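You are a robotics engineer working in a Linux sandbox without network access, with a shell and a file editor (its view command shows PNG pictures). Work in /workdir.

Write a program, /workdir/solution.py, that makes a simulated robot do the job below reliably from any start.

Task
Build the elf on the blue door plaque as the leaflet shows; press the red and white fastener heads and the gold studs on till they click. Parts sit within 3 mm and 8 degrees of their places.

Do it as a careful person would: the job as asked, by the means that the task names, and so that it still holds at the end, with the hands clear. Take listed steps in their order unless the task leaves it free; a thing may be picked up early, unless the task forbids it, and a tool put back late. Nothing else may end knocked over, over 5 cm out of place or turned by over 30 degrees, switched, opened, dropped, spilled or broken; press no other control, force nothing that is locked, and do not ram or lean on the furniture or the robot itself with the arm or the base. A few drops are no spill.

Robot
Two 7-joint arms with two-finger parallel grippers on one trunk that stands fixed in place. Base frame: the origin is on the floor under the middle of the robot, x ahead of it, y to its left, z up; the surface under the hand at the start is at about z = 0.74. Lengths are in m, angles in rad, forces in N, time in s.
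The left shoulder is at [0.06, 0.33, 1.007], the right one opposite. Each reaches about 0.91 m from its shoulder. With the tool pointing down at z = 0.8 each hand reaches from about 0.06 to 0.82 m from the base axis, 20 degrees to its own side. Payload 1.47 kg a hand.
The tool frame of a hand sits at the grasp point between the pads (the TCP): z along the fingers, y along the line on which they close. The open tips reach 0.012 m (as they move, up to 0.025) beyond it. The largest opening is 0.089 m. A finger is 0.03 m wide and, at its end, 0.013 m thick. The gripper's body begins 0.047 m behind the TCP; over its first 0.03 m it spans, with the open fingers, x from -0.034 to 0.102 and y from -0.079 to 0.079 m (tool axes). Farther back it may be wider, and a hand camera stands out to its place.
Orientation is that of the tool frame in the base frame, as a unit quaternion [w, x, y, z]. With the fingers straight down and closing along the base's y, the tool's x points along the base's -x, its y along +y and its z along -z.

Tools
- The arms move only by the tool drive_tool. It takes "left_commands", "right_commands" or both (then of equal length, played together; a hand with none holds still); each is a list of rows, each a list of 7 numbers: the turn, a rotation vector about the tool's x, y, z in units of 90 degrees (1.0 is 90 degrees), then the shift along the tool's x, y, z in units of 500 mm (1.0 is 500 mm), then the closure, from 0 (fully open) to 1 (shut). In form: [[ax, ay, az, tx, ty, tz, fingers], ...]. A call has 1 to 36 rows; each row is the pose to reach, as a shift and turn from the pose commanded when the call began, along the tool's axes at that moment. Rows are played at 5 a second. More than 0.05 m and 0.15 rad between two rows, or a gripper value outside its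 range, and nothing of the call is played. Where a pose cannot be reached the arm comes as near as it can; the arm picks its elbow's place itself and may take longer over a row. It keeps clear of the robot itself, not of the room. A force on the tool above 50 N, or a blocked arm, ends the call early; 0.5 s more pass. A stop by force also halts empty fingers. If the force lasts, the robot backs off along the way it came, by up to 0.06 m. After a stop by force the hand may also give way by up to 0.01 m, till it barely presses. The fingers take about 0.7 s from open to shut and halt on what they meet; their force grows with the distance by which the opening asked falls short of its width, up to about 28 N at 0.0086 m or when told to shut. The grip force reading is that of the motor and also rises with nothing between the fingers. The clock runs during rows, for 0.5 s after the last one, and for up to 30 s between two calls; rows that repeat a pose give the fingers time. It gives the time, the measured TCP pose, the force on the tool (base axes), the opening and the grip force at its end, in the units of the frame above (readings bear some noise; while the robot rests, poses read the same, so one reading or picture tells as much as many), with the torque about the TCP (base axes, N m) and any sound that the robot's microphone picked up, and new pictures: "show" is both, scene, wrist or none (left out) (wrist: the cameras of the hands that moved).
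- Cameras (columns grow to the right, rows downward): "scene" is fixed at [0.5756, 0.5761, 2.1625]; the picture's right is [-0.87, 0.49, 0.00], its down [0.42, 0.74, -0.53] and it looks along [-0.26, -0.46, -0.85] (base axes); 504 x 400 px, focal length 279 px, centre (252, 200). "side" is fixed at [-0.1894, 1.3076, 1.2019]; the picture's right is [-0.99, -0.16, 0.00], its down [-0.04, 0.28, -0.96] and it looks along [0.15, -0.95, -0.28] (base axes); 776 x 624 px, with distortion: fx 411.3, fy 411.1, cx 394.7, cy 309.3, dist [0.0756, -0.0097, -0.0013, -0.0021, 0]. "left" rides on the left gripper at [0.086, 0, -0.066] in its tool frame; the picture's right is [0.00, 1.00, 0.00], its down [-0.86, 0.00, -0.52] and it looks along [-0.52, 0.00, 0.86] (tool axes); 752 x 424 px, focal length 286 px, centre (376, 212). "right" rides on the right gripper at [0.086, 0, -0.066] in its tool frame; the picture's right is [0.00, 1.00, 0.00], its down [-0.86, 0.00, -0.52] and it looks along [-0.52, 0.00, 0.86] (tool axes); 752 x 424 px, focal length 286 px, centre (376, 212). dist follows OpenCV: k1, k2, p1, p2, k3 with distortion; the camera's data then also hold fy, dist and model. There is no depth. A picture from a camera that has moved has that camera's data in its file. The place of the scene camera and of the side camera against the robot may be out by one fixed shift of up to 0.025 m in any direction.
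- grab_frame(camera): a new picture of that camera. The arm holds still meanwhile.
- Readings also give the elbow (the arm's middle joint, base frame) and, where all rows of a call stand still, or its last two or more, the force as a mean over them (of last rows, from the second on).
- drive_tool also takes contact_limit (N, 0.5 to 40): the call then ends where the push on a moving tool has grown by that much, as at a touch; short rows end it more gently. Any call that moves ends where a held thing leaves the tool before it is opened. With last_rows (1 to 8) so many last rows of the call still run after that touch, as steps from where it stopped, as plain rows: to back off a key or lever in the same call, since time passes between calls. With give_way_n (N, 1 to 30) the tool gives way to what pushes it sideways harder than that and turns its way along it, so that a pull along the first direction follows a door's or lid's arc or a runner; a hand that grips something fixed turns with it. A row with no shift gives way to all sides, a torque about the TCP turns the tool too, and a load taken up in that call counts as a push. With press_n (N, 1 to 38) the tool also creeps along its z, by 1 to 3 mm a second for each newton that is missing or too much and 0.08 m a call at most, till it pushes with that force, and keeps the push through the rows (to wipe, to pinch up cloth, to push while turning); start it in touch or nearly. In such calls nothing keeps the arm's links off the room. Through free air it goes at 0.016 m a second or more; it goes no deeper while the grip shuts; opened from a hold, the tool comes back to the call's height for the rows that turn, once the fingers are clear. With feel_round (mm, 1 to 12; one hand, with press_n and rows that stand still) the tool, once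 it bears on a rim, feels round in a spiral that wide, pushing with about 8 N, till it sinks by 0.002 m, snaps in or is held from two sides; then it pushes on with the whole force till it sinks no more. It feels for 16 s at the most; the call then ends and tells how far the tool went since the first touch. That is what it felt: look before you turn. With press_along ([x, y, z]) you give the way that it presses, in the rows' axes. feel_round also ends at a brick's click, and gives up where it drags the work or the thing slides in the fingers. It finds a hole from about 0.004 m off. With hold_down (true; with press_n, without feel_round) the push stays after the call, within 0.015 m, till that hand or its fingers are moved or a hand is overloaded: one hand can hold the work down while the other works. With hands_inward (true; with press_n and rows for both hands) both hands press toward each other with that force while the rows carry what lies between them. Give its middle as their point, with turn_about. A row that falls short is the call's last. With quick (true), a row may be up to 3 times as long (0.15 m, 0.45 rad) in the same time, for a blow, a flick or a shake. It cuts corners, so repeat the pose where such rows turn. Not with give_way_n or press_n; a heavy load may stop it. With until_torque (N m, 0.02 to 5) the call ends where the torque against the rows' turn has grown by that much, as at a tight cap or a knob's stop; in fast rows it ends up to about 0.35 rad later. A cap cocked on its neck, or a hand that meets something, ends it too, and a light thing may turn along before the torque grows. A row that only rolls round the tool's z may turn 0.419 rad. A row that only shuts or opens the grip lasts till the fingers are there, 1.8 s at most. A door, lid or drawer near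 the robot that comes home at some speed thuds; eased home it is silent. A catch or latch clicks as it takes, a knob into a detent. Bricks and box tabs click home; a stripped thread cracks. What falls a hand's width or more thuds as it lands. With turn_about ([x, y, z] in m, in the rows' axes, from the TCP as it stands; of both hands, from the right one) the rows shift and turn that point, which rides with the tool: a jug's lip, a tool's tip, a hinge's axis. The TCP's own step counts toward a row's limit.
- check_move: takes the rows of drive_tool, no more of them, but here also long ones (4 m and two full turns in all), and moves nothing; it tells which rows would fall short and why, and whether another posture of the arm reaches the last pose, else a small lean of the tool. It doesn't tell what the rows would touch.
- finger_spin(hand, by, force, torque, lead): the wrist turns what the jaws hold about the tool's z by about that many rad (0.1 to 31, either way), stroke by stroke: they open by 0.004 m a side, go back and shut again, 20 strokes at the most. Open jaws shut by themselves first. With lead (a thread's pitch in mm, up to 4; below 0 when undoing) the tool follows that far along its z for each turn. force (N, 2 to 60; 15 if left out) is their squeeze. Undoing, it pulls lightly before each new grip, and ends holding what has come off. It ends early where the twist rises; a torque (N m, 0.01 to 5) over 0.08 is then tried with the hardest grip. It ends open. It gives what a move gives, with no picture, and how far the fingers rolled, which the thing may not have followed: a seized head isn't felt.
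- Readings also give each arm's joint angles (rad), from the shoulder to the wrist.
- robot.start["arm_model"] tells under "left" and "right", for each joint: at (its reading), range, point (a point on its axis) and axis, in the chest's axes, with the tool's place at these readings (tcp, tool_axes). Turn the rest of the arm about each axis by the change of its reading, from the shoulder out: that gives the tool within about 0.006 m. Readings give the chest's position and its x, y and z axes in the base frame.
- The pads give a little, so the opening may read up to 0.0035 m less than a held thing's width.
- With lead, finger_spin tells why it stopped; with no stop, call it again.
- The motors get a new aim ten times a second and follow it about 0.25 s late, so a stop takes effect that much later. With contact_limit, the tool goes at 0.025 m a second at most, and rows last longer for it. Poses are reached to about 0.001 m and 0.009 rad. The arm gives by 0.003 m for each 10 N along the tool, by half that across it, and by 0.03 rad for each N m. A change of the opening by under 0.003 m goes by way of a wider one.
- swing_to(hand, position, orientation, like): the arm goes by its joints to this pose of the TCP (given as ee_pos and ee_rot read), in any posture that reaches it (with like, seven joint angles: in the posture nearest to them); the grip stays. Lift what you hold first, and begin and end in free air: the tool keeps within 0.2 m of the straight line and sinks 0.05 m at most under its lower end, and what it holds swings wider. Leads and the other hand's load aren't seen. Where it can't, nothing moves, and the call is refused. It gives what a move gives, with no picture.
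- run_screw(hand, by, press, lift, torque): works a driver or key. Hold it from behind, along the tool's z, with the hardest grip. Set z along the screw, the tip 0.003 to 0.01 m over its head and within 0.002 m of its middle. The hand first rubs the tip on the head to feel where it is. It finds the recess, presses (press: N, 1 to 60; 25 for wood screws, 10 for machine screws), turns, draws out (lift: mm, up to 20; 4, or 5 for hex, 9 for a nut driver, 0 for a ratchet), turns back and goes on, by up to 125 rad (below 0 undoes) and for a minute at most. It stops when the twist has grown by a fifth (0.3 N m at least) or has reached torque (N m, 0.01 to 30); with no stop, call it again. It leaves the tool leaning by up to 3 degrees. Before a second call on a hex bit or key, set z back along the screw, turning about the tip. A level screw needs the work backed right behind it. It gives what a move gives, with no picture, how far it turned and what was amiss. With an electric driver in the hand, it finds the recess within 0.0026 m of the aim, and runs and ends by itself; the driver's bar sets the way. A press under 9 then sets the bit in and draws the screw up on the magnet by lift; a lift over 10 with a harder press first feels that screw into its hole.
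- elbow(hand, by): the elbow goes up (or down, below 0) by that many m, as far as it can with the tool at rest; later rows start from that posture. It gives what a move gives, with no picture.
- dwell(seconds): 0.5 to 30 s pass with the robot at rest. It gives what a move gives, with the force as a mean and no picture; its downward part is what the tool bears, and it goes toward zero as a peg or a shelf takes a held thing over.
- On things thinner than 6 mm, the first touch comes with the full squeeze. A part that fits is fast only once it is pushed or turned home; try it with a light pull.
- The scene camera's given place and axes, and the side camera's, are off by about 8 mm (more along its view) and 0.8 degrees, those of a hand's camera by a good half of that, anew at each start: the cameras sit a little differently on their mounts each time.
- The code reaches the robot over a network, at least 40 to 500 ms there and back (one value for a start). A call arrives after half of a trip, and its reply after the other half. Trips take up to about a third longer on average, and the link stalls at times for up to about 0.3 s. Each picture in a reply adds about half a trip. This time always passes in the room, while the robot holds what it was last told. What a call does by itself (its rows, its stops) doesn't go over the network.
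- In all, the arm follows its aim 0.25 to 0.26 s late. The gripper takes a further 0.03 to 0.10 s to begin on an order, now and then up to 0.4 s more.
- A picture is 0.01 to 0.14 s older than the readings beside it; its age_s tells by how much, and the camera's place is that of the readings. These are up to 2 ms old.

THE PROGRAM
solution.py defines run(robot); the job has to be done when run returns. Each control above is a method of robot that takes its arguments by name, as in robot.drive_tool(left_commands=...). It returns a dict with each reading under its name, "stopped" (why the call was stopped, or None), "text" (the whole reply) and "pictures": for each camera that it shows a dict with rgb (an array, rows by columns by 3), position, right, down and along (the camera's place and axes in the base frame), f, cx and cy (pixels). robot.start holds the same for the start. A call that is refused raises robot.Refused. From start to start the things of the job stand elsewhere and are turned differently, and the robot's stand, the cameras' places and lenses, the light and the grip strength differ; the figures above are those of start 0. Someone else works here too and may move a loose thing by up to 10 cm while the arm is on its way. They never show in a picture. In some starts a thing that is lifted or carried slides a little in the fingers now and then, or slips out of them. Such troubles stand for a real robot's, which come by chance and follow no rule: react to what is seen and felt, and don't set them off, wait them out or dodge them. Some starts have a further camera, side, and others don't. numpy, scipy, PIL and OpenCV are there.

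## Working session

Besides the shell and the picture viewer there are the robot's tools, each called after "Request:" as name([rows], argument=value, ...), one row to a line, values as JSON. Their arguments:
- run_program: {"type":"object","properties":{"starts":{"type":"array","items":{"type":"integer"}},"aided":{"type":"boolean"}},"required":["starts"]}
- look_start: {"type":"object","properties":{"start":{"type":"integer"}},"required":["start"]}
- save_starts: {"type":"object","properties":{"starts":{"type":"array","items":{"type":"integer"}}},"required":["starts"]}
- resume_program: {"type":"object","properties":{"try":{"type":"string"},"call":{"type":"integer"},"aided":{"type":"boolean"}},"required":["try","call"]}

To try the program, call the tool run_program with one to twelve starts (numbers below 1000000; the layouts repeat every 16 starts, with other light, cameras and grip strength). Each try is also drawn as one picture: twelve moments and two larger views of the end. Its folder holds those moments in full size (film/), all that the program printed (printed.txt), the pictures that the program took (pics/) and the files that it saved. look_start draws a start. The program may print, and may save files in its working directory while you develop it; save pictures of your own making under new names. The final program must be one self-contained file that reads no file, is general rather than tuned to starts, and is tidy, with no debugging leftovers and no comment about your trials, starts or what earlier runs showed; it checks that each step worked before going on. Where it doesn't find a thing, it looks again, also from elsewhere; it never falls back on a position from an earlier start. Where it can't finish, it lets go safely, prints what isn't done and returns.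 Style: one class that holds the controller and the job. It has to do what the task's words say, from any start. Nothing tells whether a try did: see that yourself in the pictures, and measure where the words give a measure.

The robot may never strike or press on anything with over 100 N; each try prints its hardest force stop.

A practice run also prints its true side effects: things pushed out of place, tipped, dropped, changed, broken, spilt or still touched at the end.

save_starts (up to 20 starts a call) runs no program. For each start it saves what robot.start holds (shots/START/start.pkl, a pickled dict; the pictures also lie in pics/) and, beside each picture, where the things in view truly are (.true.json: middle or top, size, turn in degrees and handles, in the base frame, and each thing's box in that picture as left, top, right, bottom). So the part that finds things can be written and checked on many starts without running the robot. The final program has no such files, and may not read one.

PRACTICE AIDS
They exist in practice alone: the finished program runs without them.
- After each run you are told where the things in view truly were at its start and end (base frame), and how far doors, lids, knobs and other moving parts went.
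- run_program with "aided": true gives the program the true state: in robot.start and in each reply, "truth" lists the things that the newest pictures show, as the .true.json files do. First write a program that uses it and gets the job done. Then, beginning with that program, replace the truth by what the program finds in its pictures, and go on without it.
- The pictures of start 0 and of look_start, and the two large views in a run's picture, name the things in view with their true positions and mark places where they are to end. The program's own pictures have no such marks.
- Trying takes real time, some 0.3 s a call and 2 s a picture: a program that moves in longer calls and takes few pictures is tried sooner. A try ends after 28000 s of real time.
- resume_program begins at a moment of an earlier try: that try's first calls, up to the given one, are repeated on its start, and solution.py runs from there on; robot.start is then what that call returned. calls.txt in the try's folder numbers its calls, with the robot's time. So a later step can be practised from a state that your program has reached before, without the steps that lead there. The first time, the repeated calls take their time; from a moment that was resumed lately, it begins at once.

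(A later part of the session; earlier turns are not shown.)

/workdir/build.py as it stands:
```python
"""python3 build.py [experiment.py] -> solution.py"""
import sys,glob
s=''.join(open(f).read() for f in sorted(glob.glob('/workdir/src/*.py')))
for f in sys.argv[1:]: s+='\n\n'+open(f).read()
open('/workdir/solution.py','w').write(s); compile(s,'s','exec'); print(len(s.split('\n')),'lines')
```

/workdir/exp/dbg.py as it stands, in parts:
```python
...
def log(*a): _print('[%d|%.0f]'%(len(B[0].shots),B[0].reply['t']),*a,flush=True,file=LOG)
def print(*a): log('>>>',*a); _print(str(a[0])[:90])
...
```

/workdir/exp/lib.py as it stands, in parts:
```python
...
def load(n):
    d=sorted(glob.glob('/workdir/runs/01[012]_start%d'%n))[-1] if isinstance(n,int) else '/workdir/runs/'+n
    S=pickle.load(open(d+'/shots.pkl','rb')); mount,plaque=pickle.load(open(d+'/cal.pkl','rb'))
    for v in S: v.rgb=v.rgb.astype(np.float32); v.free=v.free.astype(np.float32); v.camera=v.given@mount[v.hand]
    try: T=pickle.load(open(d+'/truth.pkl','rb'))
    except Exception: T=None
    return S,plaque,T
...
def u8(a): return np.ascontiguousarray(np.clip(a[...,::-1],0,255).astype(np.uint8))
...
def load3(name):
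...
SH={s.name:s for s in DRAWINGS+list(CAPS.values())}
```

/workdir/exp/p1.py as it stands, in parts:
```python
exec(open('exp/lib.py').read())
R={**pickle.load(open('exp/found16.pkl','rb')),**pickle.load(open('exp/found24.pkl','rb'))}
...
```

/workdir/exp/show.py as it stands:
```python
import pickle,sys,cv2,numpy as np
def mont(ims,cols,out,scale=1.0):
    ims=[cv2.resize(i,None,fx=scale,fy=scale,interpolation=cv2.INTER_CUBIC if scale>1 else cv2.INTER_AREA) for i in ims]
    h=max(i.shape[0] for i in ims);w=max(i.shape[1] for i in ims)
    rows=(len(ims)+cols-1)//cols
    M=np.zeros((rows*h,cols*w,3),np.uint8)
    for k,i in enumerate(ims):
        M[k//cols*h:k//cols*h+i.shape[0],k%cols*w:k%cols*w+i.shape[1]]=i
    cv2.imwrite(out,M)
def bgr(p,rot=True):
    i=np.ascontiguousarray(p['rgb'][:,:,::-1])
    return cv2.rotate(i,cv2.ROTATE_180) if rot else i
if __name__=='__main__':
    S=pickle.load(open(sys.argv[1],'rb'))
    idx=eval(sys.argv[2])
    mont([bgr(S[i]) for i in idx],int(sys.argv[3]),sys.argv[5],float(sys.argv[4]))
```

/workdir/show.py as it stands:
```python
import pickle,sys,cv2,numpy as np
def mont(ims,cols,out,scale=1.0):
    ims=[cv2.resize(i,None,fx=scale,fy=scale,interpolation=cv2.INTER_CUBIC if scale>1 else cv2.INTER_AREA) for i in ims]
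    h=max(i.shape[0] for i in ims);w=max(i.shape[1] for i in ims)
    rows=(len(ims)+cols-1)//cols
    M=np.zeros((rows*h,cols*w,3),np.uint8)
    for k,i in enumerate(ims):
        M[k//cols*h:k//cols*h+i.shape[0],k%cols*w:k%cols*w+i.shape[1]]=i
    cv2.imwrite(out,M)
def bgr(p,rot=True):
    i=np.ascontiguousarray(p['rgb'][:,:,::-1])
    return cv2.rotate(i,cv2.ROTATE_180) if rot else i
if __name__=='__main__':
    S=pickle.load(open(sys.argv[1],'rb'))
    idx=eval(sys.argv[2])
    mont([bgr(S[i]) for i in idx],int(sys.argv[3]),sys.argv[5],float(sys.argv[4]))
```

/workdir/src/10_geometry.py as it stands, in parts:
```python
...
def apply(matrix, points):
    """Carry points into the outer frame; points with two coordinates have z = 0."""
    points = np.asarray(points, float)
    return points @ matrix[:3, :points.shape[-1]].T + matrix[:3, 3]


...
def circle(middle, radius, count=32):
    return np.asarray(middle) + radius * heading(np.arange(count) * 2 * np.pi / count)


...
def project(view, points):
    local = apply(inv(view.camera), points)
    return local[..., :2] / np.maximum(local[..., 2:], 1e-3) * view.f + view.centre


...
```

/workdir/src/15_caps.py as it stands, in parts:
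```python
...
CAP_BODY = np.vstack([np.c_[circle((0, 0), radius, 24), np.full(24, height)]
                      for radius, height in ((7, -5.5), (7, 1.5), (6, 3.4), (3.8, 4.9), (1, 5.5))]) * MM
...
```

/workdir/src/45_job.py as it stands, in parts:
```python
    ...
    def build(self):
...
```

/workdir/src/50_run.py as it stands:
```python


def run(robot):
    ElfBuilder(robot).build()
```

Request:
run_program(starts=[0,1,4], aided=true)

```text
start 0: the program ran to its end; ended at 638 s after 356 calls; force stops 0; side effects: none; picture: runs/014_start0/film.png
truly, at the start (base frame, m): door plaque middle [0.552, 0.025, 0.756], turned -90.0 degrees; elf hand middle [0.39, -0.24, 0.749], turned -3.0 degrees; elf boot middle [0.688, -0.406, 0.749], turned 49.0 degrees; elf hand middle [0.528, 0.512, 0.748], turned -119.0 degrees; elf boot middle [0.553, 0.242, 0.753], turned -108.0 degrees; elf sleeve middle [0.416, -0.376, 0.749], turned 162.0 degrees; elf sleeve middle [0.768, 0.02, 0.743], turned -87.0 degrees; elf thigh middle [0.393, 0.332, 0.743], turned 69.0 degrees; elf thigh middle [0.429, 0.458, 0.752], turned -58.0 degrees; elf tunic middle [0.619, -0.233, 0.763], turned -177.0 degrees; elf head middle [0.739, 0.386, 0.757], turned 100.0 degrees; fastener head middle [0.443, -0.328, 0.751], turned 47.0 degrees; fastener head middle [0.36, -0.135, 0.745], turned -31.0 degrees; fastener head middle [0.55, -0.149, 0.751], turned -105.0 degrees; fastener head middle [0.424, -0.123, 0.745], turned 28.0 degrees; fastener head middle [0.454, -0.28, 0.751], turned 144.0 degrees
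truly, at the end (base frame, m): door plaque middle [0.551, 0.024, 0.756], turned -90.0 degrees; elf hand middle [0.389, -0.241, 0.749], turned -1.0 degrees; elf boot middle [0.688, -0.406, 0.749], turned 49.0 degrees; elf hand middle [0.537, 0.107, 0.763], turned -92.0 degrees; elf boot middle [0.434, 0.07, 0.762], turned -90.0 degrees; elf sleeve middle [0.571, -0.025, 0.757], turned -110.0 degrees; elf sleeve middle [0.572, 0.073, 0.757], turned -70.0 degrees; elf thigh middle [0.485, -0.003, 0.757], turned 17.0 degrees; elf thigh middle [0.485, 0.052, 0.757], turned 164.0 degrees; elf tunic middle [0.54, 0.024, 0.767], turned -90.0 degrees; elf head middle [0.739, 0.386, 0.757], turned 100.0 degrees; fastener head middle [0.443, -0.328, 0.751], turned 47.0 degrees; fastener head middle [0.36, -0.135, 0.745], turned -31.0 degrees; fastener head middle [0.55, -0.149, 0.751], turned -105.0 degrees; fastener head middle [0.424, -0.123, 0.745], turned 28.0 degrees; fastener head middle [0.454, -0.28, 0.751], turned 144.0 degrees
Trying anew: the fingers have no proper hold of the sleeve.
Trying anew: the right sleeve doesn't go on.
Trying anew: the left boot doesn't go on.
Trying anew: the left boot doesn't go on.
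Trying anew: it found no way there; nothing moved.
Trying anew: it found no way there; nothing moved.
Trying anew: it found no way there; nothing moved.
Trying anew: it found no way there; nothing moved.
Trying anew: it found no way there; nothing moved.
Trying anew: it found no way there; nothing moved.
Trying anew: it found no way there; nothing moved.
Trying anew: it found no way there; nothing moved.
Trying anew: it found no way there; nothing moved.
Trying anew: it found no way there; nothing moved.
Trying anew: it found no way there; nothing moved.
Trying anew: it found no way there; nothing moved.
Trying anew: it found no way there; nothing moved.
Trying anew: it found no way there; nothing moved.
Not done: right boot, right hand, red fastener head at the right shoulder, red fastener he

start 1: the program ran to its end; ended at 1096 s after 601 calls; force stops 0; side effects: none; picture: runs/014_start1/film.png
truly, at the start (base frame, m): door plaque middle [0.602, 0.075, 0.756], turned -90.0 degrees; elf hand middle [0.61, -0.401, 0.743], turned -98.0 degrees; elf boot middle [0.72, -0.32, 0.757], turned 80.0 degrees; elf hand middle [0.561, 0.454, 0.758], turned -143.0 degrees; elf boot middle [0.612, 0.277, 0.749], turned -66.0 degrees; elf sleeve middle [0.474, -0.239, 0.749], turned -131.0 degrees; elf sleeve middle [0.456, 0.359, 0.749], turned 55.0 degrees; elf thigh middle [0.456, 0.259, 0.748], turned 47.0 degrees; elf thigh middle [0.476, 0.562, 0.743], turned 112.0 degrees; elf tunic middle [0.643, -0.146, 0.761], turned 174.0 degrees; elf head middle [0.724, 0.434, 0.762], turned 127.0 degrees; fastener head middle [0.534, -0.34, 0.751], turned -139.0 degrees; fastener head middle [0.75, -0.073, 0.745], turned 177.0 degrees; fastener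 head middle [0.811, -0.222, 0.745], turned 136.0 degrees; fastener head middle [0.548, -0.22, 0.751], turned -133.0 degrees; fastener head middle [0.409, -0.137, 0.745], turned 61.0 degrees
truly, at the end (base frame, m): door plaque middle [0.602, 0.074, 0.756], turned -90.0 degrees; elf hand middle [0.587, -0.008, 0.762], turned -90.0 degrees; elf boot middle [0.484, 0.028, 0.762], turned -90.0 degrees; elf hand middle [0.587, 0.157, 0.762], turned -89.0 degrees; elf boot middle [0.484, 0.12, 0.762], turned -90.0 degrees; elf sleeve middle [0.621, 0.025, 0.757], turned 70.0 degrees; elf sleeve middle [0.622, 0.124, 0.757], turned -70.0 degrees; elf thigh middle [0.535, 0.102, 0.757], turned -16.0 degrees; elf thigh middle [0.535, 0.047, 0.757], turned 16.0 degrees; elf tunic middle [0.59, 0.074, 0.767], turned -90.0 degrees; elf head middle [0.694, 0.083, 0.774], turned -89.0 degrees; fastener head middle [0.552, 0.052, 0.771], turned -54.0 degrees; fastener head middle [0.628, 0.105, 0.771], turned -83.0 degrees; fastener head middle [0.628, 0.043, 0.771], turned -107.0 degrees; fastener head middle [0.552, 0.097, 0.771], turned 172.0 degrees; fastener head middle [0.615, 0.007, 0.771], turned -67.0 degrees
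Trying anew: the sleeve isn't where it was.
Trying anew: there is no way to take the red fastener head to its seat.
Trying anew: there is no way to take the red fastener head to its seat.
Trying anew: the red fastener head at the left hip doesn't go on.
Trying anew: the fingers have no proper hold of the white fastener head.
Trying anew: the white fastener head at the right knee doesn't go on.
Trying anew: the fingers have no proper hold of the red fastener head.
Trying anew: it found no way there; nothing moved.
The elf is built.

start 4: the program ran to its end; ended at 1023 s after 482 calls; force stops 1, the hardest at 50 N; side effects: none; picture: runs/014_start4/film.png
truly, at the start (base frame, m): door plaque middle [0.654, 0.035, 0.756], turned -88.0 degrees; elf hand middle [0.525, -0.341, 0.749], turned 68.0 degrees; elf boot middle [0.768, -0.437, 0.747], turned -30.0 degrees; elf hand middle [0.605, 0.52, 0.746], turned 178.0 degrees; elf boot middle [0.654, 0.28, 0.758], turned -68.0 degrees; elf sleeve middle [0.637, -0.396, 0.754], turned -28.0 degrees; elf sleeve middle [0.761, 0.259, 0.754], turned -62.0 degrees; elf thigh middle [0.53, 0.3, 0.758], turned 102.0 degrees; elf thigh middle [0.499, 0.395, 0.751], turned 172.0 degrees; elf tunic middle [0.725, -0.227, 0.763], turned -103.0 degrees; elf head middle [0.811, 0.373, 0.758], turned 91.0 degrees; fastener head middle [0.587, -0.467, 0.745], turned -124.0 degrees; fastener head middle [0.655, -0.256, 0.751], turned 112.0 degrees; fastener head middle [0.587, -0.264, 0.751], turned -84.0 degrees; fastener head middle [0.646, -0.463, 0.745], turned 65.0 degrees; fastener head middle [0.851, -0.143, 0.745], turned -141.0 degrees
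truly, at the end (base frame, m): door plaque middle [0.654, 0.035, 0.756], turned -88.0 degrees; elf hand middle [0.642, -0.048, 0.762], turned -89.0 degrees; elf boot middle [0.538, -0.014, 0.762], turned -88.0 degrees; elf hand middle [0.636, 0.117, 0.762], turned -87.0 degrees; elf boot middle [0.534, 0.076, 0.762], turned -88.0 degrees; elf sleeve middle [0.676, -0.013, 0.757], turned 72.0 degrees; elf sleeve middle [0.672, 0.085, 0.757], turned -68.0 degrees; elf thigh middle [0.586, 0.061, 0.757], turned -15.0 degrees; elf thigh middle [0.588, 0.005, 0.757], turned -161.0 degrees; elf tunic middle [0.642, 0.035, 0.767], turned -88.0 degrees; elf head middle [0.811, 0.373, 0.758], turned 91.0 degrees; fastener head middle [0.604, 0.056, 0.771], turned 31.0 degrees; fastener head middle [0.682, 0.005, 0.771], turned 63.0 degrees; fastener head middle [0.587, -0.264, 0.751], turned -84.0 degrees; fastener head middle [0.605, 0.011, 0.771], turned -118.0 degrees; fastener head middle [0.552, 0.059, 0.771], turned -88.0 degrees
Trying anew: the fingers have no proper hold of the gold stud.
Trying anew: the fingers have no proper hold of the gold stud.
Trying anew: there is no way to take the gold stud to its seat.
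Trying anew: the white fastener head isn't where it was.
Trying anew: the white fastener head slipped out of the fingers.
Trying anew: it found no way there; nothing moved.
Trying anew: it found no way there; nothing moved.
Trying anew: it found no way there; nothing moved.
Trying anew: it found no way there; nothing moved.
Trying anew: it found no way there; nothing moved.
Trying anew: it found no way there; nothing moved.
Trying anew: it found no way there; nothing moved.
Trying anew: it found no way there; nothing moved.
Trying anew: it found no way there; nothing moved.
Trying anew: it found no way there; nothing moved.
Trying anew: it found no way there; nothing moved.
Trying anew: it found no way there; nothing moved.
Trying anew: it found no way there; nothing moved.
Trying anew: it found no way there; nothing moved.
Trying anew: it found no way there; nothing moved.
Trying anew: it found no way there; nothing moved.
Trying anew: it found no way there; nothing moved.
Trying anew: it found no way there; nothing moved.
Not done: red fastener head at the left shoulder, white fastener head at the right knee, w
```

```bash
cd /workdir
grep -v "no way there" runs/014_start0/log.txt | cut -c1-230 | head -120
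```

```text
[0|2] SWING left [ 1.1 -0.4 -0.4  2.1 -0.2  1.5 -2.4] [ 0.8 -0.4 -0.1  2.1 -0.1  1.4 -2.5]
[0|5] SWING right [ 1.4 -0.5 -0.8  2.1 -0.4  1.4 -2.4] [ 0.8 -0.3 -0.4  2.2 -0.1  1.3 -2.7]
[18|84] survey [552.   24.5 754.   -0.   -0.  -90.1] thi1.00 thi1.00 han0.98 hea0.98 boo0.98 sle0.95 sle0.95 han0.95 boo0.90 tun0.87 red0.92 red0.92 red0.91 gol0.89 whi0.89 whi0.84 whi0.84 red0.83 whi0.81 gol0.78 whi0.58 whi0.55 w
[19|115] SWING right [ 1.2 -1.1 -1.6  2.4 -0.9  1.  -1. ] [-0.1 -0.1 -0.3  2.4  0.4  0.9 -1.9]
[20|116] inspect sleeve 0.93 [ 416.9 -376.4  752.3] slope 3
[20|116] PLAN sleeve right 1.3 w 27.7 [171.  -21.    3.5] -> right sleeve [-99.8 -20.   -0. ] lift 0.5 0.3s
[21|121]  last 0.92 [0.9 0.1 0.2] [-0.  -0.  -0.6]
[21|128]   drive [] err [0.7 0.3 1. ] w 0.0 stopped in row 2 ( 
[21|129] >>> Trying anew: the fingers have no proper hold of the sleeve.
[23|135] round [ 417.  -376.6  751.5] thi1.00 thi1.00 han0.98 hea0.98 boo0.98 sle0.95 han0.95 boo0.90 tun0.87 red0.92 red0.92 gol0.89 red0.83 whi0.58 whi0.53 sle0.97 red0.92 whi0.89 whi0.79 gol0.74 whi0.71 whi0.59
[24|149] SWING left [-1.3 -0.7  1.6  2.5  0.6  0.7  1.2] [ 0.  -0.2  0.2  2.4 -0.4  0.9  1.9]
[25|151] inspect thigh 0.99 [393.6 331.6 745.3] slope 0
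[25|151] PLAN thigh left 1.0 w 63.7 [158.6 -19.7   0.2] -> right thigh [106.1 -20.   -0. ] lift 0.5 0.2s
[26|156]  last 0.99 [ 0.1 -0.1  0.3] [-0.  -0.   0.1]
[26|164]  held w 64.5 [ 0.   0.7 -0.8]
[27|167]  load 0.80 [ 0.8 -1.2  0.7  1.3  0.2 -0.5]
[27|167]  plaque [ 0.  -0.  -0.3 -0. ]
[27|172]   drive [2, 6] err [ 0.8 -0.9  0.5] w 64.5  
[29|184] inspect thigh 0.97 [428.6 458.  754.1] slope 18
[29|184] PLAN thigh left 1.2 w 63.8 [-148.6   -6.    11. ] -> left thigh [ 73.6 -20.    0. ] lift 0.5 0.2s
[30|188]  last 1.00 [0.  0.1 0.4] [-0.   0.   0.2]
[30|197]  held w 64.5 [-0.  -0.2 -0.3]
[31|203]  load 0.74 [-1.2  1.6  0.4  0.2  0.5 -0.9]
[31|203]  plaque [-0.1 -0.1 -0.3 -0.1]
[31|208]   drive [2, 6] err [ 0.6 -1.5  0.9] w 64.5  
[33|221] inspect sleeve 0.85 [ 411.8 -407.1  752. ] slope 3
[33|221] PLAN sleeve right 0.7 w 27.8 [165.7 -20.3  -3.7] -> right sleeve [-99.8 -20.    0. ] lift 0.5 0.4s
[34|226]  last 0.91 [ 0.6 -0.1  0.2] [ 0.   0.  -0.2]
[34|234]  held w 28.5 [-0.  -0.  -0.1]
[35|238]  load 0.83 [ 2.1  1.3  0.7 -2.4 -0.4 -0.2]
[35|238]  plaque [ 0.  -0.3  0.2  0.3]
[35|242]   drive [2, 6] err [ 0.4 -0.  17.6] w 28.5 stopped in row 5 ( 
[36|244]  load 0.82 [ 0.2  0.3  0.1 -0.5  0.1 -0.1]
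[36|244]  plaque [ 0.  -0.2  0.3  0.3]
[36|248]   drive [2, 6] err [ 0.1 -0.  17.5] w 28.5 stopped in row 4 ( 
[37|250]  load 0.82 [ 0.1 -0.3 -0.   0.3  0.6  0.1]
[37|250]  plaque [ 0.7 -0.5  0.3  0.1]
[37|254]   drive [2, 6] err [ 0.5  0.5 17.7] w 28.5 stopped in row 4 ( 
[37|254] >>> Trying anew: the right sleeve doesn't go on.
[37|261]   drive [15, 3] err [ 0.3 -0.6 -0.5] w 28.5 stopped in row 5 ( 
[39|274] inspect sleeve 0.88 [490.3 -53.2 759.2] slope 2
[39|274] PLAN sleeve left 1.1 w 27.7 [39.4 16.  -1.3] -> right sleeve [80.2 15.   0. ] lift 0.5 0.3s
[40|279]  last 0.96 [-0.1 -0.1  0.1] [ 0. -0.  0.]
[40|288]  held w 28.3 [ 0.1  0.  -0.1]
[41|290]  load 0.66 [-1.4 -1.1  1.1  0.5 -0.9  0.1]
[41|290]  plaque [ 0.6 -0.5  0.  -0.2]
[41|295]   drive [2, 6] err [ 0.6 -0.3  0.4] w 28.3  
[43|303] inspect sleeve 1.00 [768.7  19.6 745.5] slope 1
[43|303] PLAN sleeve left 3.0 w 60.6 [-177.6   43.8   -0.3] -> left sleeve [-160.4   45.     0. ] lift 0.5 0.2s
[44|306]  last 0.99 [-0.1 -0.2  0.2] [-0.  -0.1  0. ]
[44|316]  held w 60.4 [-0.  -0.1 -0. ]
[45|318]  load 0.88 [-0.9 -0.2  0.7  0.3 -2.5  0.1]
[45|318]  plaque [ 0.4 -0.5 -0.3 -0.2]
[45|323]   drive [2, 6] err [ 0.8 -0.4  1.9] w 60.4  
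[47|331]  sits thigh True 0.85 [ 1.1 -0.1 -0.9 -0.5 -0.4  0.9]
[47|331]  sits thigh True 0.85 [ 0.3  0.2 -0.2 -1.2 -0.3  0.4]
[47|331]  sits sleeve True 0.78 [ 0.3 -0.6  0.  -0.2 -0.  -0.3]
[47|331]  sits sleeve True 0.85 [-1.1  0.4  0.3 -0.6 -0.9  0.4]
[49|340] inspect tunic 0.73 [ 620.3 -232.1  760.8] slope 1
[49|340] PLAN tunic right 0.5 w 14.0 [-176.6    0.3   -0.6] -> tunic [-90.1   0.    0. ] lift 0.5 0.2s
[50|343]  last 0.72 [0.4 0.1 0.2] [ 0.1  0.1 -0.2]
[50|352]  held w 14.0 [-0.4  0.  -0.2]
[51|355]  load 0.62 [-1.6 -2.   1.3 -0.9 -0.6 -0.5]
[51|355]  plaque [ 0.5 -0.5  0.  -0. ]
[51|360]   drive [2, 6] err [0.4 0.6 1.8] w 14.0  
[53|372]  sits tunic True 0.87 [ 0.8 -0.4  0.1  0.3 -0.5 -0.1]
[55|382] inspect boot (mirrored) 0.84 [547.2 235.2 754.2] slope 9
[55|382] PLAN boot (mirrored) left 1.0 w 35.9 [154.9 -23.9  -8.4] -> left boot [169.9 -20.    0. ] lift 0.5 0.2s
[56|387]  last 0.89 [ 0.8 -0.4  0.7] [-0. -0.  0.]
[56|396]  held w 36.9 [ 0.   0.2 -1.2]
[57|398]  load 0.75 [ 0.5  2.2  1.4 -0.6 -0.9 -0.1]
[57|398]  plaque [ 0.8 -0.4  0.1 -0.2]
[57|402]   drive [2, 6] err [ 0.3  0.1 11.9] w 36.9 stopped in row 4 ( 
[58|404]  load 0.77 [-0.1  0.1  0.2  0.3 -0.1 -0.1]
[58|404]  plaque [ 0.9 -0.5  0.3 -0.2]
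[58|408]   drive [2, 6] err [-0.6  1.2 12. ] w 36.9 stopped in row 4 ( 
[59|410]  load 0.75 [ 0.1 -0.1  0.3  0.1 -0.   0.1]
[59|410]  plaque [ 0.9 -0.5  0.3 -0.2]
[59|414]   drive [2, 6] err [ 0.6 -0.2 12.2] w 36.9 stopped in row 4 ( 
[59|414] >>> Trying anew: the left boot doesn't go on.
[61|432] inspect boot (mirrored) 0.87 [642.3  96.8 759.4] slope 1
[61|432] PLAN boot (mirrored) left 1.3 w 35.9 [-99.6 -19.7  -0.9] -> left boot [169.9 -20.    0. ] lift 0.5 0.2s
[62|437]  last 0.90 [0.3 0.5 0.6] [0.  0.  0.1]
[62|446]  held w 36.6 [-0.  -0.  -0.9]
[63|449]  load 0.76 [ 0.6  2.8  1.1 -0.3 -0.5 -0.7]
[63|449]  plaque [ 1.  -0.4  0.2 -0.2]
[63|453]   drive [2, 6] err [ 0.6 -0.6 12.1] w 36.6 stopped in row 4 ( 
[64|456]  load 0.76 [-0.   0.1 -0.1  0.1  0.  -0. ]
[64|456]  plaque [ 0.9 -0.4  0.2 -0.2]
[64|459]   drive [2, 6] err [ 0.3 -0.1 12.2] w 36.6 stopped in row 4 ( 
[65|461]  load 0.76 [-0.1 -0.2  0.1 -0.  -0.  -0. ]
[65|461]  plaque [ 0.7 -0.6  0.3 -0.2]
[65|465]   drive [2, 6] err [ 0.3  0.1 12.2] w 36.6 stopped in row 4 ( 
[65|465] >>> Trying anew: the left boot doesn't go on.
[67|483] inspect boot (mirrored) 0.85 [672.6  96.5 759.5] slope 1
[67|483] PLAN boot (mirrored) left 1.0 w 35.9 [-99.7 -19.8  -0.7] -> left boot [169.9 -20.    0. ] lift 0.5 0.1s
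[68|488]  last 0.90 [-0.   1.   0.6] [-0.1  0.1 -0.3]
[68|496]  held w 36.9 [0.  0.2 0. ]
[69|500]  load 0.78 [ 0.9  3.2  1.1 -0.2 -0.6 -0.2]
[69|500]  plaque [ 1.  -0.4  0.2 -0.2]
[69|505]   drive [2, 6] err [ 2.1 -0.1  0.4] w 36.9  
[71|514] inspect hand (mirrored) 0.88 [529.2 511.3 750.2] slope 9
[71|514] PLAN hand (mirrored) left 1.7 w 45.2 [139.5 -13.8   6.7] -> left hand [169.9 -20.    0. ] lift 0.5 0.2s
[72|517]  last 0.85 [0.7 0.1 0.2] [ 0.1  0.2 -0.3]
[72|526]  held w 44.7 [-0.  -0.2  0. ]
[73|530]  load 0.76 [-0.2  1.9  1.6 -0.1  0.1  0.6]
[73|530]  plaque [ 0.7 -0.6  0.6 -0.2]
[73|534]   drive [2, 6] err [ 1.8 -0.   2.8] w 44.7 stopped in row 8 ( 
[75|546] inspect hand 0.83 [ 389.6 -239.7  749.9] slope 1
[75|546] PLAN hand left 2.3 w 72.2 [-173.4   44.3   -0.4] -> right hand [99.9 45.  -0. ] lift 0.5 0.2s
[76|555]  last 0.91 [ 0.1 -0.3  0.1] [ 0.  -0.1  0.1]
[76|565]  held w 72.4 [ 0.1  0.  -0. ]
[76|628]   drive [15, 3] err [-0.4 -0.8  2.6] w 71.5 stopped in row 5 ( 
[76|638] >>> Not done: right boot, right hand, red fastener head at the right shoulder, red fastener head at the left shoulder, red fastener head at the right hip, red fastener head at the left hip, white fastener head at the righ
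[76|638] cpu 62
```

```bash
cd /workdir && grep -v "no way there" runs/014_start1/log.txt | cut -c1-170 | sed -n '/sits hand/,$p' | grep -v "^\[[0-9|]*\]  plaque" | head -150
```

```text
[65|452]  sits hand True 0.75 [-1.1  0.7 -0.5  0.7 -0.9 -0.7]
[65|452]  sits hand (mirrored) True 0.79 [-0.4  0.9 -0.8  0.   0.1  0.8]
[67|464]  cap True 0.49 0.07 0.35 [ 408.6 -135.8  746. ] 0
[67|464] PLAN white fastener head left 0.2 w 14.0 [172.8   0.    0. ] -> white fastener head at the right elbow [45.5  0.   0. ] lift -0.3 0.8s
[68|469]  last 0.37 [ 0.  -0.2  0. ] [ 0.  -0.1  0. ]
[68|476]  held w 14.1 [ 0.8  0.  -0.4]
[69|481]  load 0.13 [0. 0. 0. 0. 0. 0.]
[69|486]   drive [1, 6] err [0.5 0.2 3.7] w 14.1  ['heard: snap']
[71|506]  cap True 0.51 0.13 0.34 [ 699.  -253.2  752.9] 0
[71|506] PLAN white fastener head right 0.0 w 14.0 [-134.5    0.     0. ] -> white fastener head at the left knee [-89.5   0.    0. ] lift -0.3 0.9s
[72|511]  last 0.60 [ 0.4 -0.1  0.1] [ 0.2 -0.1 -0.2]
[72|519]  held w 13.9 [-0.2  0.  -0.1]
[73|522]  load 0.17 [0. 0. 0. 0. 0. 0.]
[73|526]   drive [1, 6] err [-1.3  0.5  4.2] w 13.9 stopped in row 11  ['heard: snap']
[75|540]  cap True 0.47 0.14 0.36 [ 622.9 -288.2  748. ] 0
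[75|540] PLAN gold stud right 1.4 w 14.0 [76.3  0.   0. ] -> gold stud at the left ankle [-89.5   0.    0. ] lift -0.3 0.7s
[76|550]  last 0.29 [ 0.2  0.  -0. ] [ 0.1 -0.  -0.2]
[76|558]  held w 14.1 [ 0.   0.  -0.1]
[77|564]  load 0.05 [0. 0. 0. 0. 0. 0.]
[77|569]   drive [1, 6] err [-0.1  0.8  5.2] w 14.1 stopped in row 10  
[77|571]   drive [1, 12] err [0.1 0.4 6.8] w 14.1  
[78|573]  load 0.10 [0. 0. 0. 0. 0. 0.]
[78|578]   drive [1, 6] err [0.6 0.7 4.9] w 14.1 stopped in row 12  
[78|580]   drive [1, 12] err [0.5 0.9 6.4] w 14.1  
[79|582]  load 0.08 [0. 0. 0. 0. 0. 0.]
[79|587]   drive [1, 6] err [-0.7  1.4  0.6] w 14.1  
[79|588]   drive [1, 12] err [-0.2  0.2  1.1] w 14.1  ['heard: snap']
[81|603]  cap True 0.49 0.06 0.42 [ 608.8 -375.8  744.9] 0
[81|603] PLAN gold stud right 1.3 w 14.0 [92.7  0.   0. ] -> gold stud at the right ankle [-134.5    0.     0. ] lift -0.3 0.3s
[82|607]  last 0.65 [0.  1.1 0. ] [0.1 0.3 1. ]
[82|615]  held w 14.6 [0.  0.  0.1]
[83|619]  load 0.24 [-0.1  0.  -0.   0.  -0.   0. ]
[83|624]   drive [1, 6] err [-1.1  0.1  2.6] w 13.8 stopped in row 13  ['heard: snap']
[85|638]  cap True 0.61 0.23 0.42 [ 810.  -222.4  741.9] 0
[85|638] PLAN red fastener head left inf w 14.0 [-129.3    0.  -180. ] -> red fastener head at the right shoulder [ 90.5   0.  180. ] lift -0.3 1.4s
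[85|638] >>> Trying anew: there is no way to take the red fastener head to its seat.
[87|645] round [ 807.  -223.1  749. ] hea0.99 red0.88 red0.90 red0.91 whi0.86 red0.94 whi0.88 red0.55
[89|655]  cap True 0.60 0.26 0.43 [ 809.9 -222.5  741.5] 0
[89|655] PLAN red fastener head left inf w 14.0 [-48.6  -0.  180. ] -> red fastener head at the right shoulder [ 90.5   0.  180. ] lift -0.3 0.8s
[89|655] >>> Trying anew: there is no way to take the red fastener head to its seat.
[91|662] round [ 811.5 -221.6  749. ] hea0.99 red0.88 red0.90 red0.91 whi0.86 red0.94 whi0.87 red0.67
[93|671]  cap True 0.60 0.27 0.44 [ 809.8 -221.   746. ] 0
[93|671] PLAN red fastener head right 1.1 w 14.0 [168.5  20.    0. ] -> red fastener head at the right shoulder [-74.5  20.    0. ] lift -0.3 1.1s
[94|676]  last 0.74 [ 0.  -0.5 -0.1] [-0.  -0.1 -0.3]
[94|684]  held w 13.8 [ 0.4  0.  -0.5]
[95|688]  load 0.09 [0. 0. 0. 0. 0. 0.]
[95|692]   drive [1, 6] err [0.5 0.3 8.5] w 13.8 stopped in row 8 ( 
[96|694]  load 0.07 [0. 0. 0. 0. 0. 0.]
[96|698]   drive [1, 6] err [-1.6  1.4  2.7] w 13.8 stopped in row 12  ['heard: snap']
[98|712]  cap True 0.64 0.28 0.41 [ 547.9 -218.8  752.4] 0
[98|712] PLAN red fastener head right 0.5 w 14.0 [-146.6    0.     0. ] -> red fastener head at the left hip [-44.5   0.    0. ] lift -0.3 0.6s
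[99|718]  last 0.78 [-0.4 -0.5 -0.2] [-0.  -0.1  0.4]
[99|725]  held w 13.6 [-0.1  0.   0.6]
[100|729]  load 0.03 [0. 0. 0. 0. 0. 0.]
[100|733]   drive [1, 6] err [0.8 0.8 9.9] w 13.6 stopped in row 8 ( 
[101|735]  load 0.02 [0. 0. 0. 0. 0. 0.]
[101|739]   drive [1, 6] err [0.6 0.2 9.7] w 13.6 stopped in row 9 ( 
[102|741]  load 0.02 [0. 0. 0. 0. 0. 0.]
[102|745]   drive [1, 6] err [1.  0.8 9.4] w 13.6 stopped in row 7 ( 
[102|745] >>> Trying anew: the red fastener head at the left hip doesn't go on.
[102|755]   drive [15, 3] err [-0.6  0.9  0.9] w 13.6 stopped in row 5 ( 
[104|764]  cap True 0.58 0.21 0.43 [510.6 166.3 761.3] 0
[104|764] PLAN red fastener head right 0.0 w 14.0 [-23.2   0.    0. ] -> red fastener head at the left hip [-44.5   0.    0. ] lift -0.3 1.1s
[105|771]  last 0.72 [0.3 0.1 0.2] [0.1 0.1 0.4]
[105|779]  held w 12.7 [ 0.   0.  -1.1]
[106|780]  load 0.05 [0. 0. 0. 0. 0. 0.]
[106|784]   drive [1, 6] err [-0.1 -1.   5.1] w 12.4 stopped in row 10  ['heard: snap']
[108|798]  cap True 0.53 0.19 0.40 [ 533.8 -339.   752.2] 0
[108|798] PLAN red fastener head right 0.5 w 14.0 [-176.5  -10.     0. ] -> red fastener head at the right hip [-89.5 -10.    0. ] lift -0.3 0.5s
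[109|804]  last 0.81 [-0.5  0.1 -0.2] [-0.1  0.   0.4]
[109|811]  held w 13.5 [ 0.8  0.  -0.7]
[110|815]  load 0.09 [0. 0. 0. 0. 0. 0.]
[110|819]   drive [1, 6] err [-0.2  1.1  4.4] w 13.5 stopped in row 12  ['heard: snap']
[112|831]  cap True 0.45 0.15 0.38 [ 541.5 -298.1  756.2] 0
[112|831] PLAN white fastener head right 0.5 w 14.0 [176.7 -10.    0. ] -> white fastener head at the right knee [150.5 -10.    0. ] lift -0.3 0.6s
[113|836]  last 0.38 [-1.9 -0.  -0. ] [-0.  -0.   0.1]
[113|843] >>> Trying anew: the fingers have no proper hold of the white fastener head.
[115|848] round [ 541.5 -295.8  749. ] hea0.99 red0.88 red0.67 whi0.86 whi0.88
[117|856]  cap True 0.58 0.25 0.40 [ 542.5 -297.4  753.1] 0
[117|856] PLAN white fastener head right 0.8 w 14.0 [147.5   0.    0. ] -> white fastener head at the right knee [135.5   0.    0. ] lift -0.3 0.7s
[118|862]  last 0.60 [0.3 0.3 0.1] [0.1 0.1 0. ]
[118|870]  held w 13.1 [-0.2  0.  -0.2]
[119|873]  load 0.27 [-1.8 -0.1  0.  -0.   0.  -0. ]
[119|876]   drive [1, 6] err [ 0.3 -0.7  9.8] w 13.1 stopped in row 6 ( 
[120|878]  load 0.28 [ 0.4 -0.1 -0.  -0.   0.1  0. ]
[120|883]   drive [1, 6] err [ 0.7 -0.6  4.8] w 13.1 stopped in row 11  
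[120|885]   drive [1, 12] err [ 0.1 -0.1  6.6] w 13.1  
[121|887]  load 0.31 [ 0.1 -0.1 -0.  -0.   0.1 -0. ]
[121|890]   drive [1, 6] err [ 0.7  0.3 10.2] w 13.1 stopped in row 7 ( 
[121|890] >>> Trying anew: the white fastener head at the right knee doesn't go on.
[121|897]   drive [15, 3] err [0.1 0.3 2.4] w 13.1 stopped in row 4 ( 
[123|905]  cap True 0.60 0.26 0.43 [509.5 165.5 761. ] 0
[123|905] PLAN white fastener head right 0.1 w 14.0 [124.6   0.    0. ] -> white fastener head at the right knee [165.5   0.    0. ] lift -0.3 0.6s
[124|911]  last 0.60 [0.5 0.3 0.1] [ 0.2  0.1 -0.1]
[124|918]  held w 13.9 [ 0.   0.  -0.3]
[125|920]  load 0.01 [0. 0. 0. 0. 0. 0.]
[125|925]   drive [1, 6] err [-0.5  0.5  3.8] w 13.9 stopped in row 12  ['heard: snap']
[127|932]  cap True 0.44 0.08 0.38 [ 736.8 -178.2  753.6] 0
[127|932] PLAN white fastener head right 0.8 w 14.0 [123.3  20.    0. ] -> white fastener head at the left elbow [-89.5  20.    0. ] lift -0.3 0.5s
[128|938]  last 0.74 [ 0.8 -0.1  0. ] [ 0.6  0.1 -0.5]
[128|945]  held w 14.0 [ 0.4  0.  -0.2]
[129|951]  load 0.09 [0. 0. 0. 0. 0. 0.]
[129|956]   drive [1, 6] err [-0.5  0.1  4.2] w 14.0  ['heard: snap']
[131|963]  cap True 0.55 0.15 0.38 [749.4 -71.8 746.7] 0
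[131|963] PLAN red fastener head right 1.8 w 14.0 [-99.5  30.    0. ] -> red fastener head at the left shoulder [150.5  30.    0. ] lift -0.3 0.5s
[132|968]  last 0.67 [ 0.8 -1.2 -0. ] [-0.1 -0.2 -0. ]
[132|975] >>> Trying anew: the fingers have no proper hold of the red fastener head.
[134|981] round [750.  -75.3 749. ] hea0.99 red0.90
[136|991]  cap True 0.63 0.23 0.41 [752.4 -66.2 745.2] 0
[136|991] PLAN red fastener head right 6.0 w 14.0 [-92.2  40.    0. ] -> red fastener head at the left shoulder [150.5  40.    0. ] lift -0.3 2.0s
[136|1012] SWING right [ 3.1 -0.9 -2.3  1.2 -0.8  1.   0.4] [ 0.4  0.7 -0.   1.3 -0.   0.9  0.1]
[138|1015] round [753.  -66.3 749. ] hea0.99 red0.90
[140|1025]  cap True 0.61 0.21 0.39 [752.3 -66.1 745.3] 0
[140|1025] PLAN red fastener head left 6.1 w 14.0 [104.  40.   0.] -> red fastener head at the left shoulder [-134.5   40.     0. ] lift -0.3 2.6s
[141|1032]  last 0.56 [-0.2 -0.6 -0.1] [-0.1 -0.1 -0.1]
[141|1040]  held w 14.0 [ 0.2  0.  -0.5]
[142|1044]  load 0.23 [-0.5 -0.  -0.   0.  -0.2 -0. ]
[142|1049]   drive [1, 6] err [0.3 0.  2.3] w 14.0  ['heard: snap']
[144|1057]  sits red fastener head True 0.67 [ 0.   0.1  1.6  0.   0.  -0. ]
[144|1057]  sits red fastener head True 0.73 [ 0.1 -0.   1.4 -0.   0.   0. ]
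[144|1057]  sits red fastener head True 0.59 [ 0.2 -0.6 -0.3 -0.   0.   0. ]
[144|1057]  sits red fastener head True 0.60 [-0.1 -0.6 -0.7 -0.  -0.   0. ]
[144|1057]  sits white fastener head True 0.72 [-0.3  0.4  2.1  0.  -0.  -0. ]
[144|1057]  sits white fastener head True 0.67 [ 0.2  0.2  2.1 -0.  -0.   0. ]
[144|1057]  sits white fastener head True 0.62 [-0.   0.6  2.7  0.   0.   0. ]
[144|1057]  sits white fastener head True 0.64 [ 0.6  0.3  2.7  0.   0.  -0. ]
[144|1057]  sits gold stud True 0.46 [-0.4  1.5  1.1 -0.   0.   0. ]
[144|1057]  sits gold stud True 0.52 [-0.   0.2 -0.8 -0.  -0.   0. ]
[146|1063] inspect head 0.79 [718.4 433.6 758.5] slope 7
[146|1063] PLAN head left 0.7 w 12.0 [137.5   8.1  -1.1] -> head [-79.5  15.    0. ] lift 0.5 0.4s
[147|1067]  last 0.93 [ 0.4 -0.1 -0.5] [ 0.3 -0.1 -0.8]
[147|1074]  held w 12.6 [-0.3 -0.1 -0.3]
[148|1080]  load 0.79 [-1.8 -1.6  0.1  0.5  0.3 -0.1]
[148|1084]   drive [2, 6] err [ 0.1 -0.3 -0.2] w 12.6  
[150|1092]  sits head True 0.95 [ 1.3 -0.3 -0.8 -0.6 -0.5  0.4]
[150|1096] >>> The elf is built.
[150|1096] cpu 172
```

```bash
cd /workdir && cat > exp/vn.py <<'E'
# vn.py run what size scale cols [shot numbers]
exec(open('exp/lib.py').read())
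run=sys.argv[1]; S,st=load3(int(run) if run.isdigit() else run); what=sys.argv[2].split(','); r=int(sys.argv[3]); sc=float(sys.argv[4]); only=list(map(int,sys.argv[6:])); ims=[]
for k in st.notes:
    if k['what'] not in what or (only and k['n'] not in only): continue
    sh=SH[k['name']]
    if not only and sh.flat!=(r>45): continue
    for i in ([k['n']-2,k['n']-1] if k['what'] in('cap','sits') else [k['n']-1]):
        v=S[i]; P=k['pose']; u=np.int32(project(v,apply(P,sh.middle))+.5); big=cv2.copyMakeBorder(u8(v.rgb**.7*5.3),200,200,200,200,0)
        im=cv2.resize(big[u[1]-r+200:u[1]+r+200,u[0]-r+200:u[0]+r+200],None,fx=sc,fy=sc,interpolation=cv2.INTER_CUBIC)
        for Q,col in((P,(255,0,0)),(k.get('fit'),(0,255,255))):
            if Q is None: continue
            H=project(v,apply(Q,sh.points[::2])) if sh.flat else cv2.convexHull(np.float32(project(v,apply(Q,CAP_BODY))))[:,0]
            for q in (H-u+r+.5)*sc-.5: cv2.circle(im,tuple(np.int32(q+.5)),1 if not sh.flat else 0,col,-1)
        cv2.putText(im,'%d %s'%(k['n'],k['what']),(1,12),0,.45,(0,255,0)); ims.append(im)
mont(ims,int(sys.argv[5]),'v/a.png'); print(len(ims))
E
./py exp/vn.py 1 load 36 2.8 7
```

```text
19
```

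View /workdir/v/a.png

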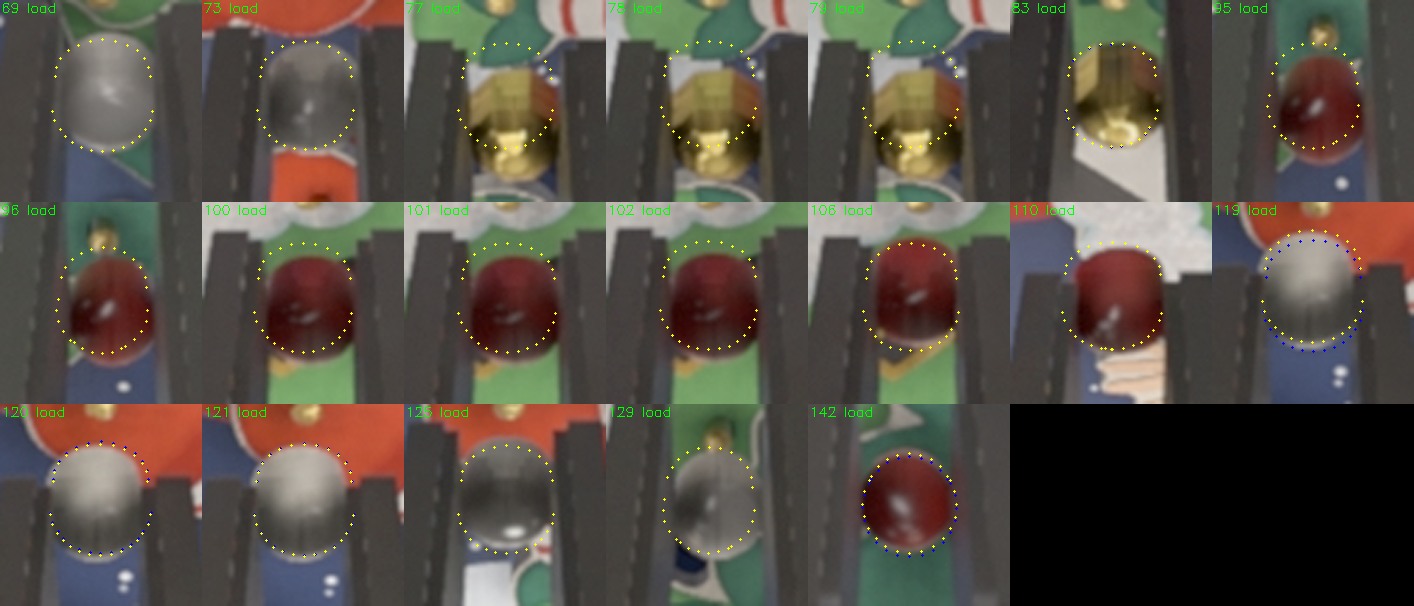

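```bash
cd /workdir && ./py exp/vn.py 1 cap,last 40 2.2 9 75 76 85 93 94 112 113 131 132 136 && python3 - <<'E'
import pickle
s=pickle.load(open('/workdir/shots/0/start.pkl','rb'))
for h in('left','right'):
    m=s['arm_model'][h]; print(h,[ (round(j['range'][0],2),round(j['range'][1],2)) for j in (m['joints'] if isinstance(m,dict) and 'joints' in m else m)])
E
grep -v "no way there" runs/014_start4/log.txt | cut -c1-170 | grep -v "^\[[0-9|]*\]  \(plaque\|last\)" | sed -n '/sits hand/,$p' | tail -62 | head -60
```

```text
16
[107|908]   drive [15] err [-0.3 -0.1  0. ] w 14.2  ['stops so far: 1, the hardest at 50 N']
[107|912]   drive [1, 6] err [ 0.5 -0.4  2.8] w 14.2  ['heard: snap', 'stops so far: 1, the hardest at 50 N']
[107|913]   drive [] err [-0.8 -0.2 -0.9] w 21.1  ['stops so far: 1, the hardest at 50 N']
[107|915]   drive [] err [ 0.3  0.  -0.2] w 21.1  ['stops so far: 1, the hardest at 50 N']
[107|921]   drive [] err [-0.1  0.3  0.2] w 88.6  ['stops so far: 1, the hardest at 50 N']
[108|923]   drive [] err [-1.7 -0.5 -2.9] w 88.6  ['stops so far: 1, the hardest at 50 N']
[109|923]  cap True 0.50 0.16 0.39 [ 607.5 -192.8  753.2] 0
[109|923] PLAN white fastener head right 1.1 w 14.0 [178.3   0.    0. ] -> white fastener head at the left knee [107.2   0.    0. ] lift -0.3 0.7s
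[109|927]   drive [] err [1.1 0.7 0.8] w 88.6  ['stops so far: 1, the hardest at 50 N']
[109|930]   drive [] err [0.1 1.  2. ] w 20.9  ['stops so far: 1, the hardest at 50 N']
[110|934]   drive [15, 4] err [ 0.1 -0.7 -0.5] w 20.9  ['stops so far: 1, the hardest at 50 N']
[110|936]   drive [15, 3] err [-0.1 -0.   0.2] w 20.9  ['stops so far: 1, the hardest at 50 N']
[110|937]   drive [] err [0.3 0.1 0.6] w 13.7  ['stops so far: 1, the hardest at 50 N']
[110|938]   drive [] err [0.3 0.  0.4] w 13.7  ['stops so far: 1, the hardest at 50 N']
[110|940]   drive [] err [ 0.1  0.1 -0.5] w 13.0  ['stops so far: 1, the hardest at 50 N']
[110|940]  held w 13.0 [ 0.1  0.  -0.8]
[110|943]   drive [] err [ 1.  -2.5 -1.2] w 0.0 stopped in row 12  ['stops so far: 1, the hardest at 50 N']
[110|943] >>> Trying anew: the white fastener head slipped out of the fingers.
[110|948]   drive [] err [-0.2  0.7  0.9] w 0.0  ['stops so far: 1, the hardest at 50 N']
[110|951]   drive [] err [-1.   0.8  2.1] w 88.8  ['stops so far: 1, the hardest at 50 N']
[111|953]   drive [] err [ 1.7 -0.4 -2.5] w 88.8  ['stops so far: 1, the hardest at 50 N']
[112|953] round [566.3  73.  754. ] hea0.99 whi0.80 red0.90
[112|960]   drive [] err [-0.8 -1.4  1.5] w 88.8  ['stops so far: 1, the hardest at 50 N']
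[112|964]   drive [] err [-1.4 -1.2 -3.8] w 88.9  ['stops so far: 1, the hardest at 50 N']
[112|965]   drive [] err [-0.2  1.5  2.5] w 88.9  ['stops so far: 1, the hardest at 50 N']
[112|967]   drive [] err [-0.5 -0.2 -0.7] w 88.9  ['stops so far: 1, the hardest at 50 N']
[112|968]   drive [] err [-0.1 -0.1 -0.2] w 88.9  ['stops so far: 1, the hardest at 50 N']
[112|970]   drive [] err [ 0.7 -0.3  0.4] w 88.9  ['stops so far: 1, the hardest at 50 N']
[112|971]   drive [] err [-0.2  0.2 -0.1] w 88.9  ['stops so far: 1, the hardest at 50 N']
[112|973]   drive [] err [ 0.6 -0.7  0. ] w 88.9  ['stops so far: 1, the hardest at 50 N']
[112|974]   drive [] err [-1.2 -0.9 -0.6] w 88.9  ['stops so far: 1, the hardest at 50 N']
[112|976]   drive [] err [ 0.4 -0.2 -0.3] w 88.9  ['stops so far: 1, the hardest at 50 N']
[112|978]   drive [] err [-0.1  0.2  0.2] w 88.9  ['stops so far: 1, the hardest at 50 N']
[112|979]   drive [] err [0.1 0.6 0.1] w 88.9  ['stops so far: 1, the hardest at 50 N']
[112|981]   drive [] err [-0.1 -1.8  0.4] w 88.9  ['stops so far: 1, the hardest at 50 N']
[112|982]   drive [] err [-0.3  0.5 -0.8] w 88.9  ['stops so far: 1, the hardest at 50 N']
[112|984]   drive [] err [ 0.7  0.9 -0. ] w 88.9  ['stops so far: 1, the hardest at 50 N']
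[112|986]   drive [] err [0.3 0.3 0.8] w 88.9  ['stops so far: 1, the hardest at 50 N']
[112|987]   drive [] err [ 0.2 -0.5  0.1] w 88.9  ['stops so far: 1, the hardest at 50 N']
[112|989]   drive [] err [-0.7 -0.2 -0.6] w 88.9  ['stops so far: 1, the hardest at 50 N']
[112|990]   drive [] err [-0.2  0.8  0.8] w 88.9  ['stops so far: 1, the hardest at 50 N']
[112|992]   drive [] err [ 0.4 -0.6 -0.5] w 88.9  ['stops so far: 1, the hardest at 50 N']
[112|993]   drive [] err [-0.2  0.  -0.3] w 88.9  ['stops so far: 1, the hardest at 50 N']
[112|995]   drive [] err [0.2 0.8 0. ] w 88.9  ['stops so far: 1, the hardest at 50 N']
[112|996]   drive [] err [-1.  -0.5  0.1] w 88.9  ['stops so far: 1, the hardest at 50 N']
[112|998]   drive [] err [ 0.3 -0.6 -0.7] w 88.9  ['stops so far: 1, the hardest at 50 N']
[112|1000]   drive [] err [0.2 0.  0.2] w 88.9  ['stops so far: 1, the hardest at 50 N']
[112|1001]   drive [] err [ 0.4 -0.1  0.5] w 88.9  ['stops so far: 1, the hardest at 50 N']
[112|1003]   drive [] err [ 0.2 -0.2  0.1] w 88.9  ['stops so far: 1, the hardest at 50 N']
[112|1004]   drive [] err [-0.5  0.7  0.6] w 88.9  ['stops so far: 1, the hardest at 50 N']
[112|1006]   drive [] err [-0.4 -0.5 -0.7] w 88.9  ['stops so far: 1, the hardest at 50 N']
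[112|1008]   drive [] err [ 0.3  0.2 -0.3] w 88.9  ['stops so far: 1, the hardest at 50 N']
[112|1009]   drive [] err [ 0.  -0.3  0.1] w 88.9  ['stops so far: 1, the hardest at 50 N']
[112|1011]   drive [] err [-0.5  0.1  0.3] w 88.9  ['stops so far: 1, the hardest at 50 N']
[112|1012]   drive [] err [ 1.   0.1 -0.1] w 88.9  ['stops so far: 1, the hardest at 50 N']
[112|1014]   drive [] err [-0.5  0.1 -0.2] w 88.9  ['stops so far: 1, the hardest at 50 N']
[112|1015]   drive [] err [-0.1  0.  -0.3] w 88.9  ['stops so far: 1, the hardest at 50 N']
[112|1017]   drive [] err [ 0.3 -0.2  0.2] w 88.9  ['stops so far: 1, the hardest at 50 N']
[112|1018]   drive [] err [-0.3  0.1 -0.4] w 88.9  ['stops so far: 1, the hardest at 50 N']
[112|1023]   drive [] err [1.1 1.6 1.1] w 88.9  ['stops so far: 1, the hardest at 50 N']Traceback (most recent call last):
  File "<stdin>", line 4, in <module>
TypeError: string indices must be integers, not 'str'
```

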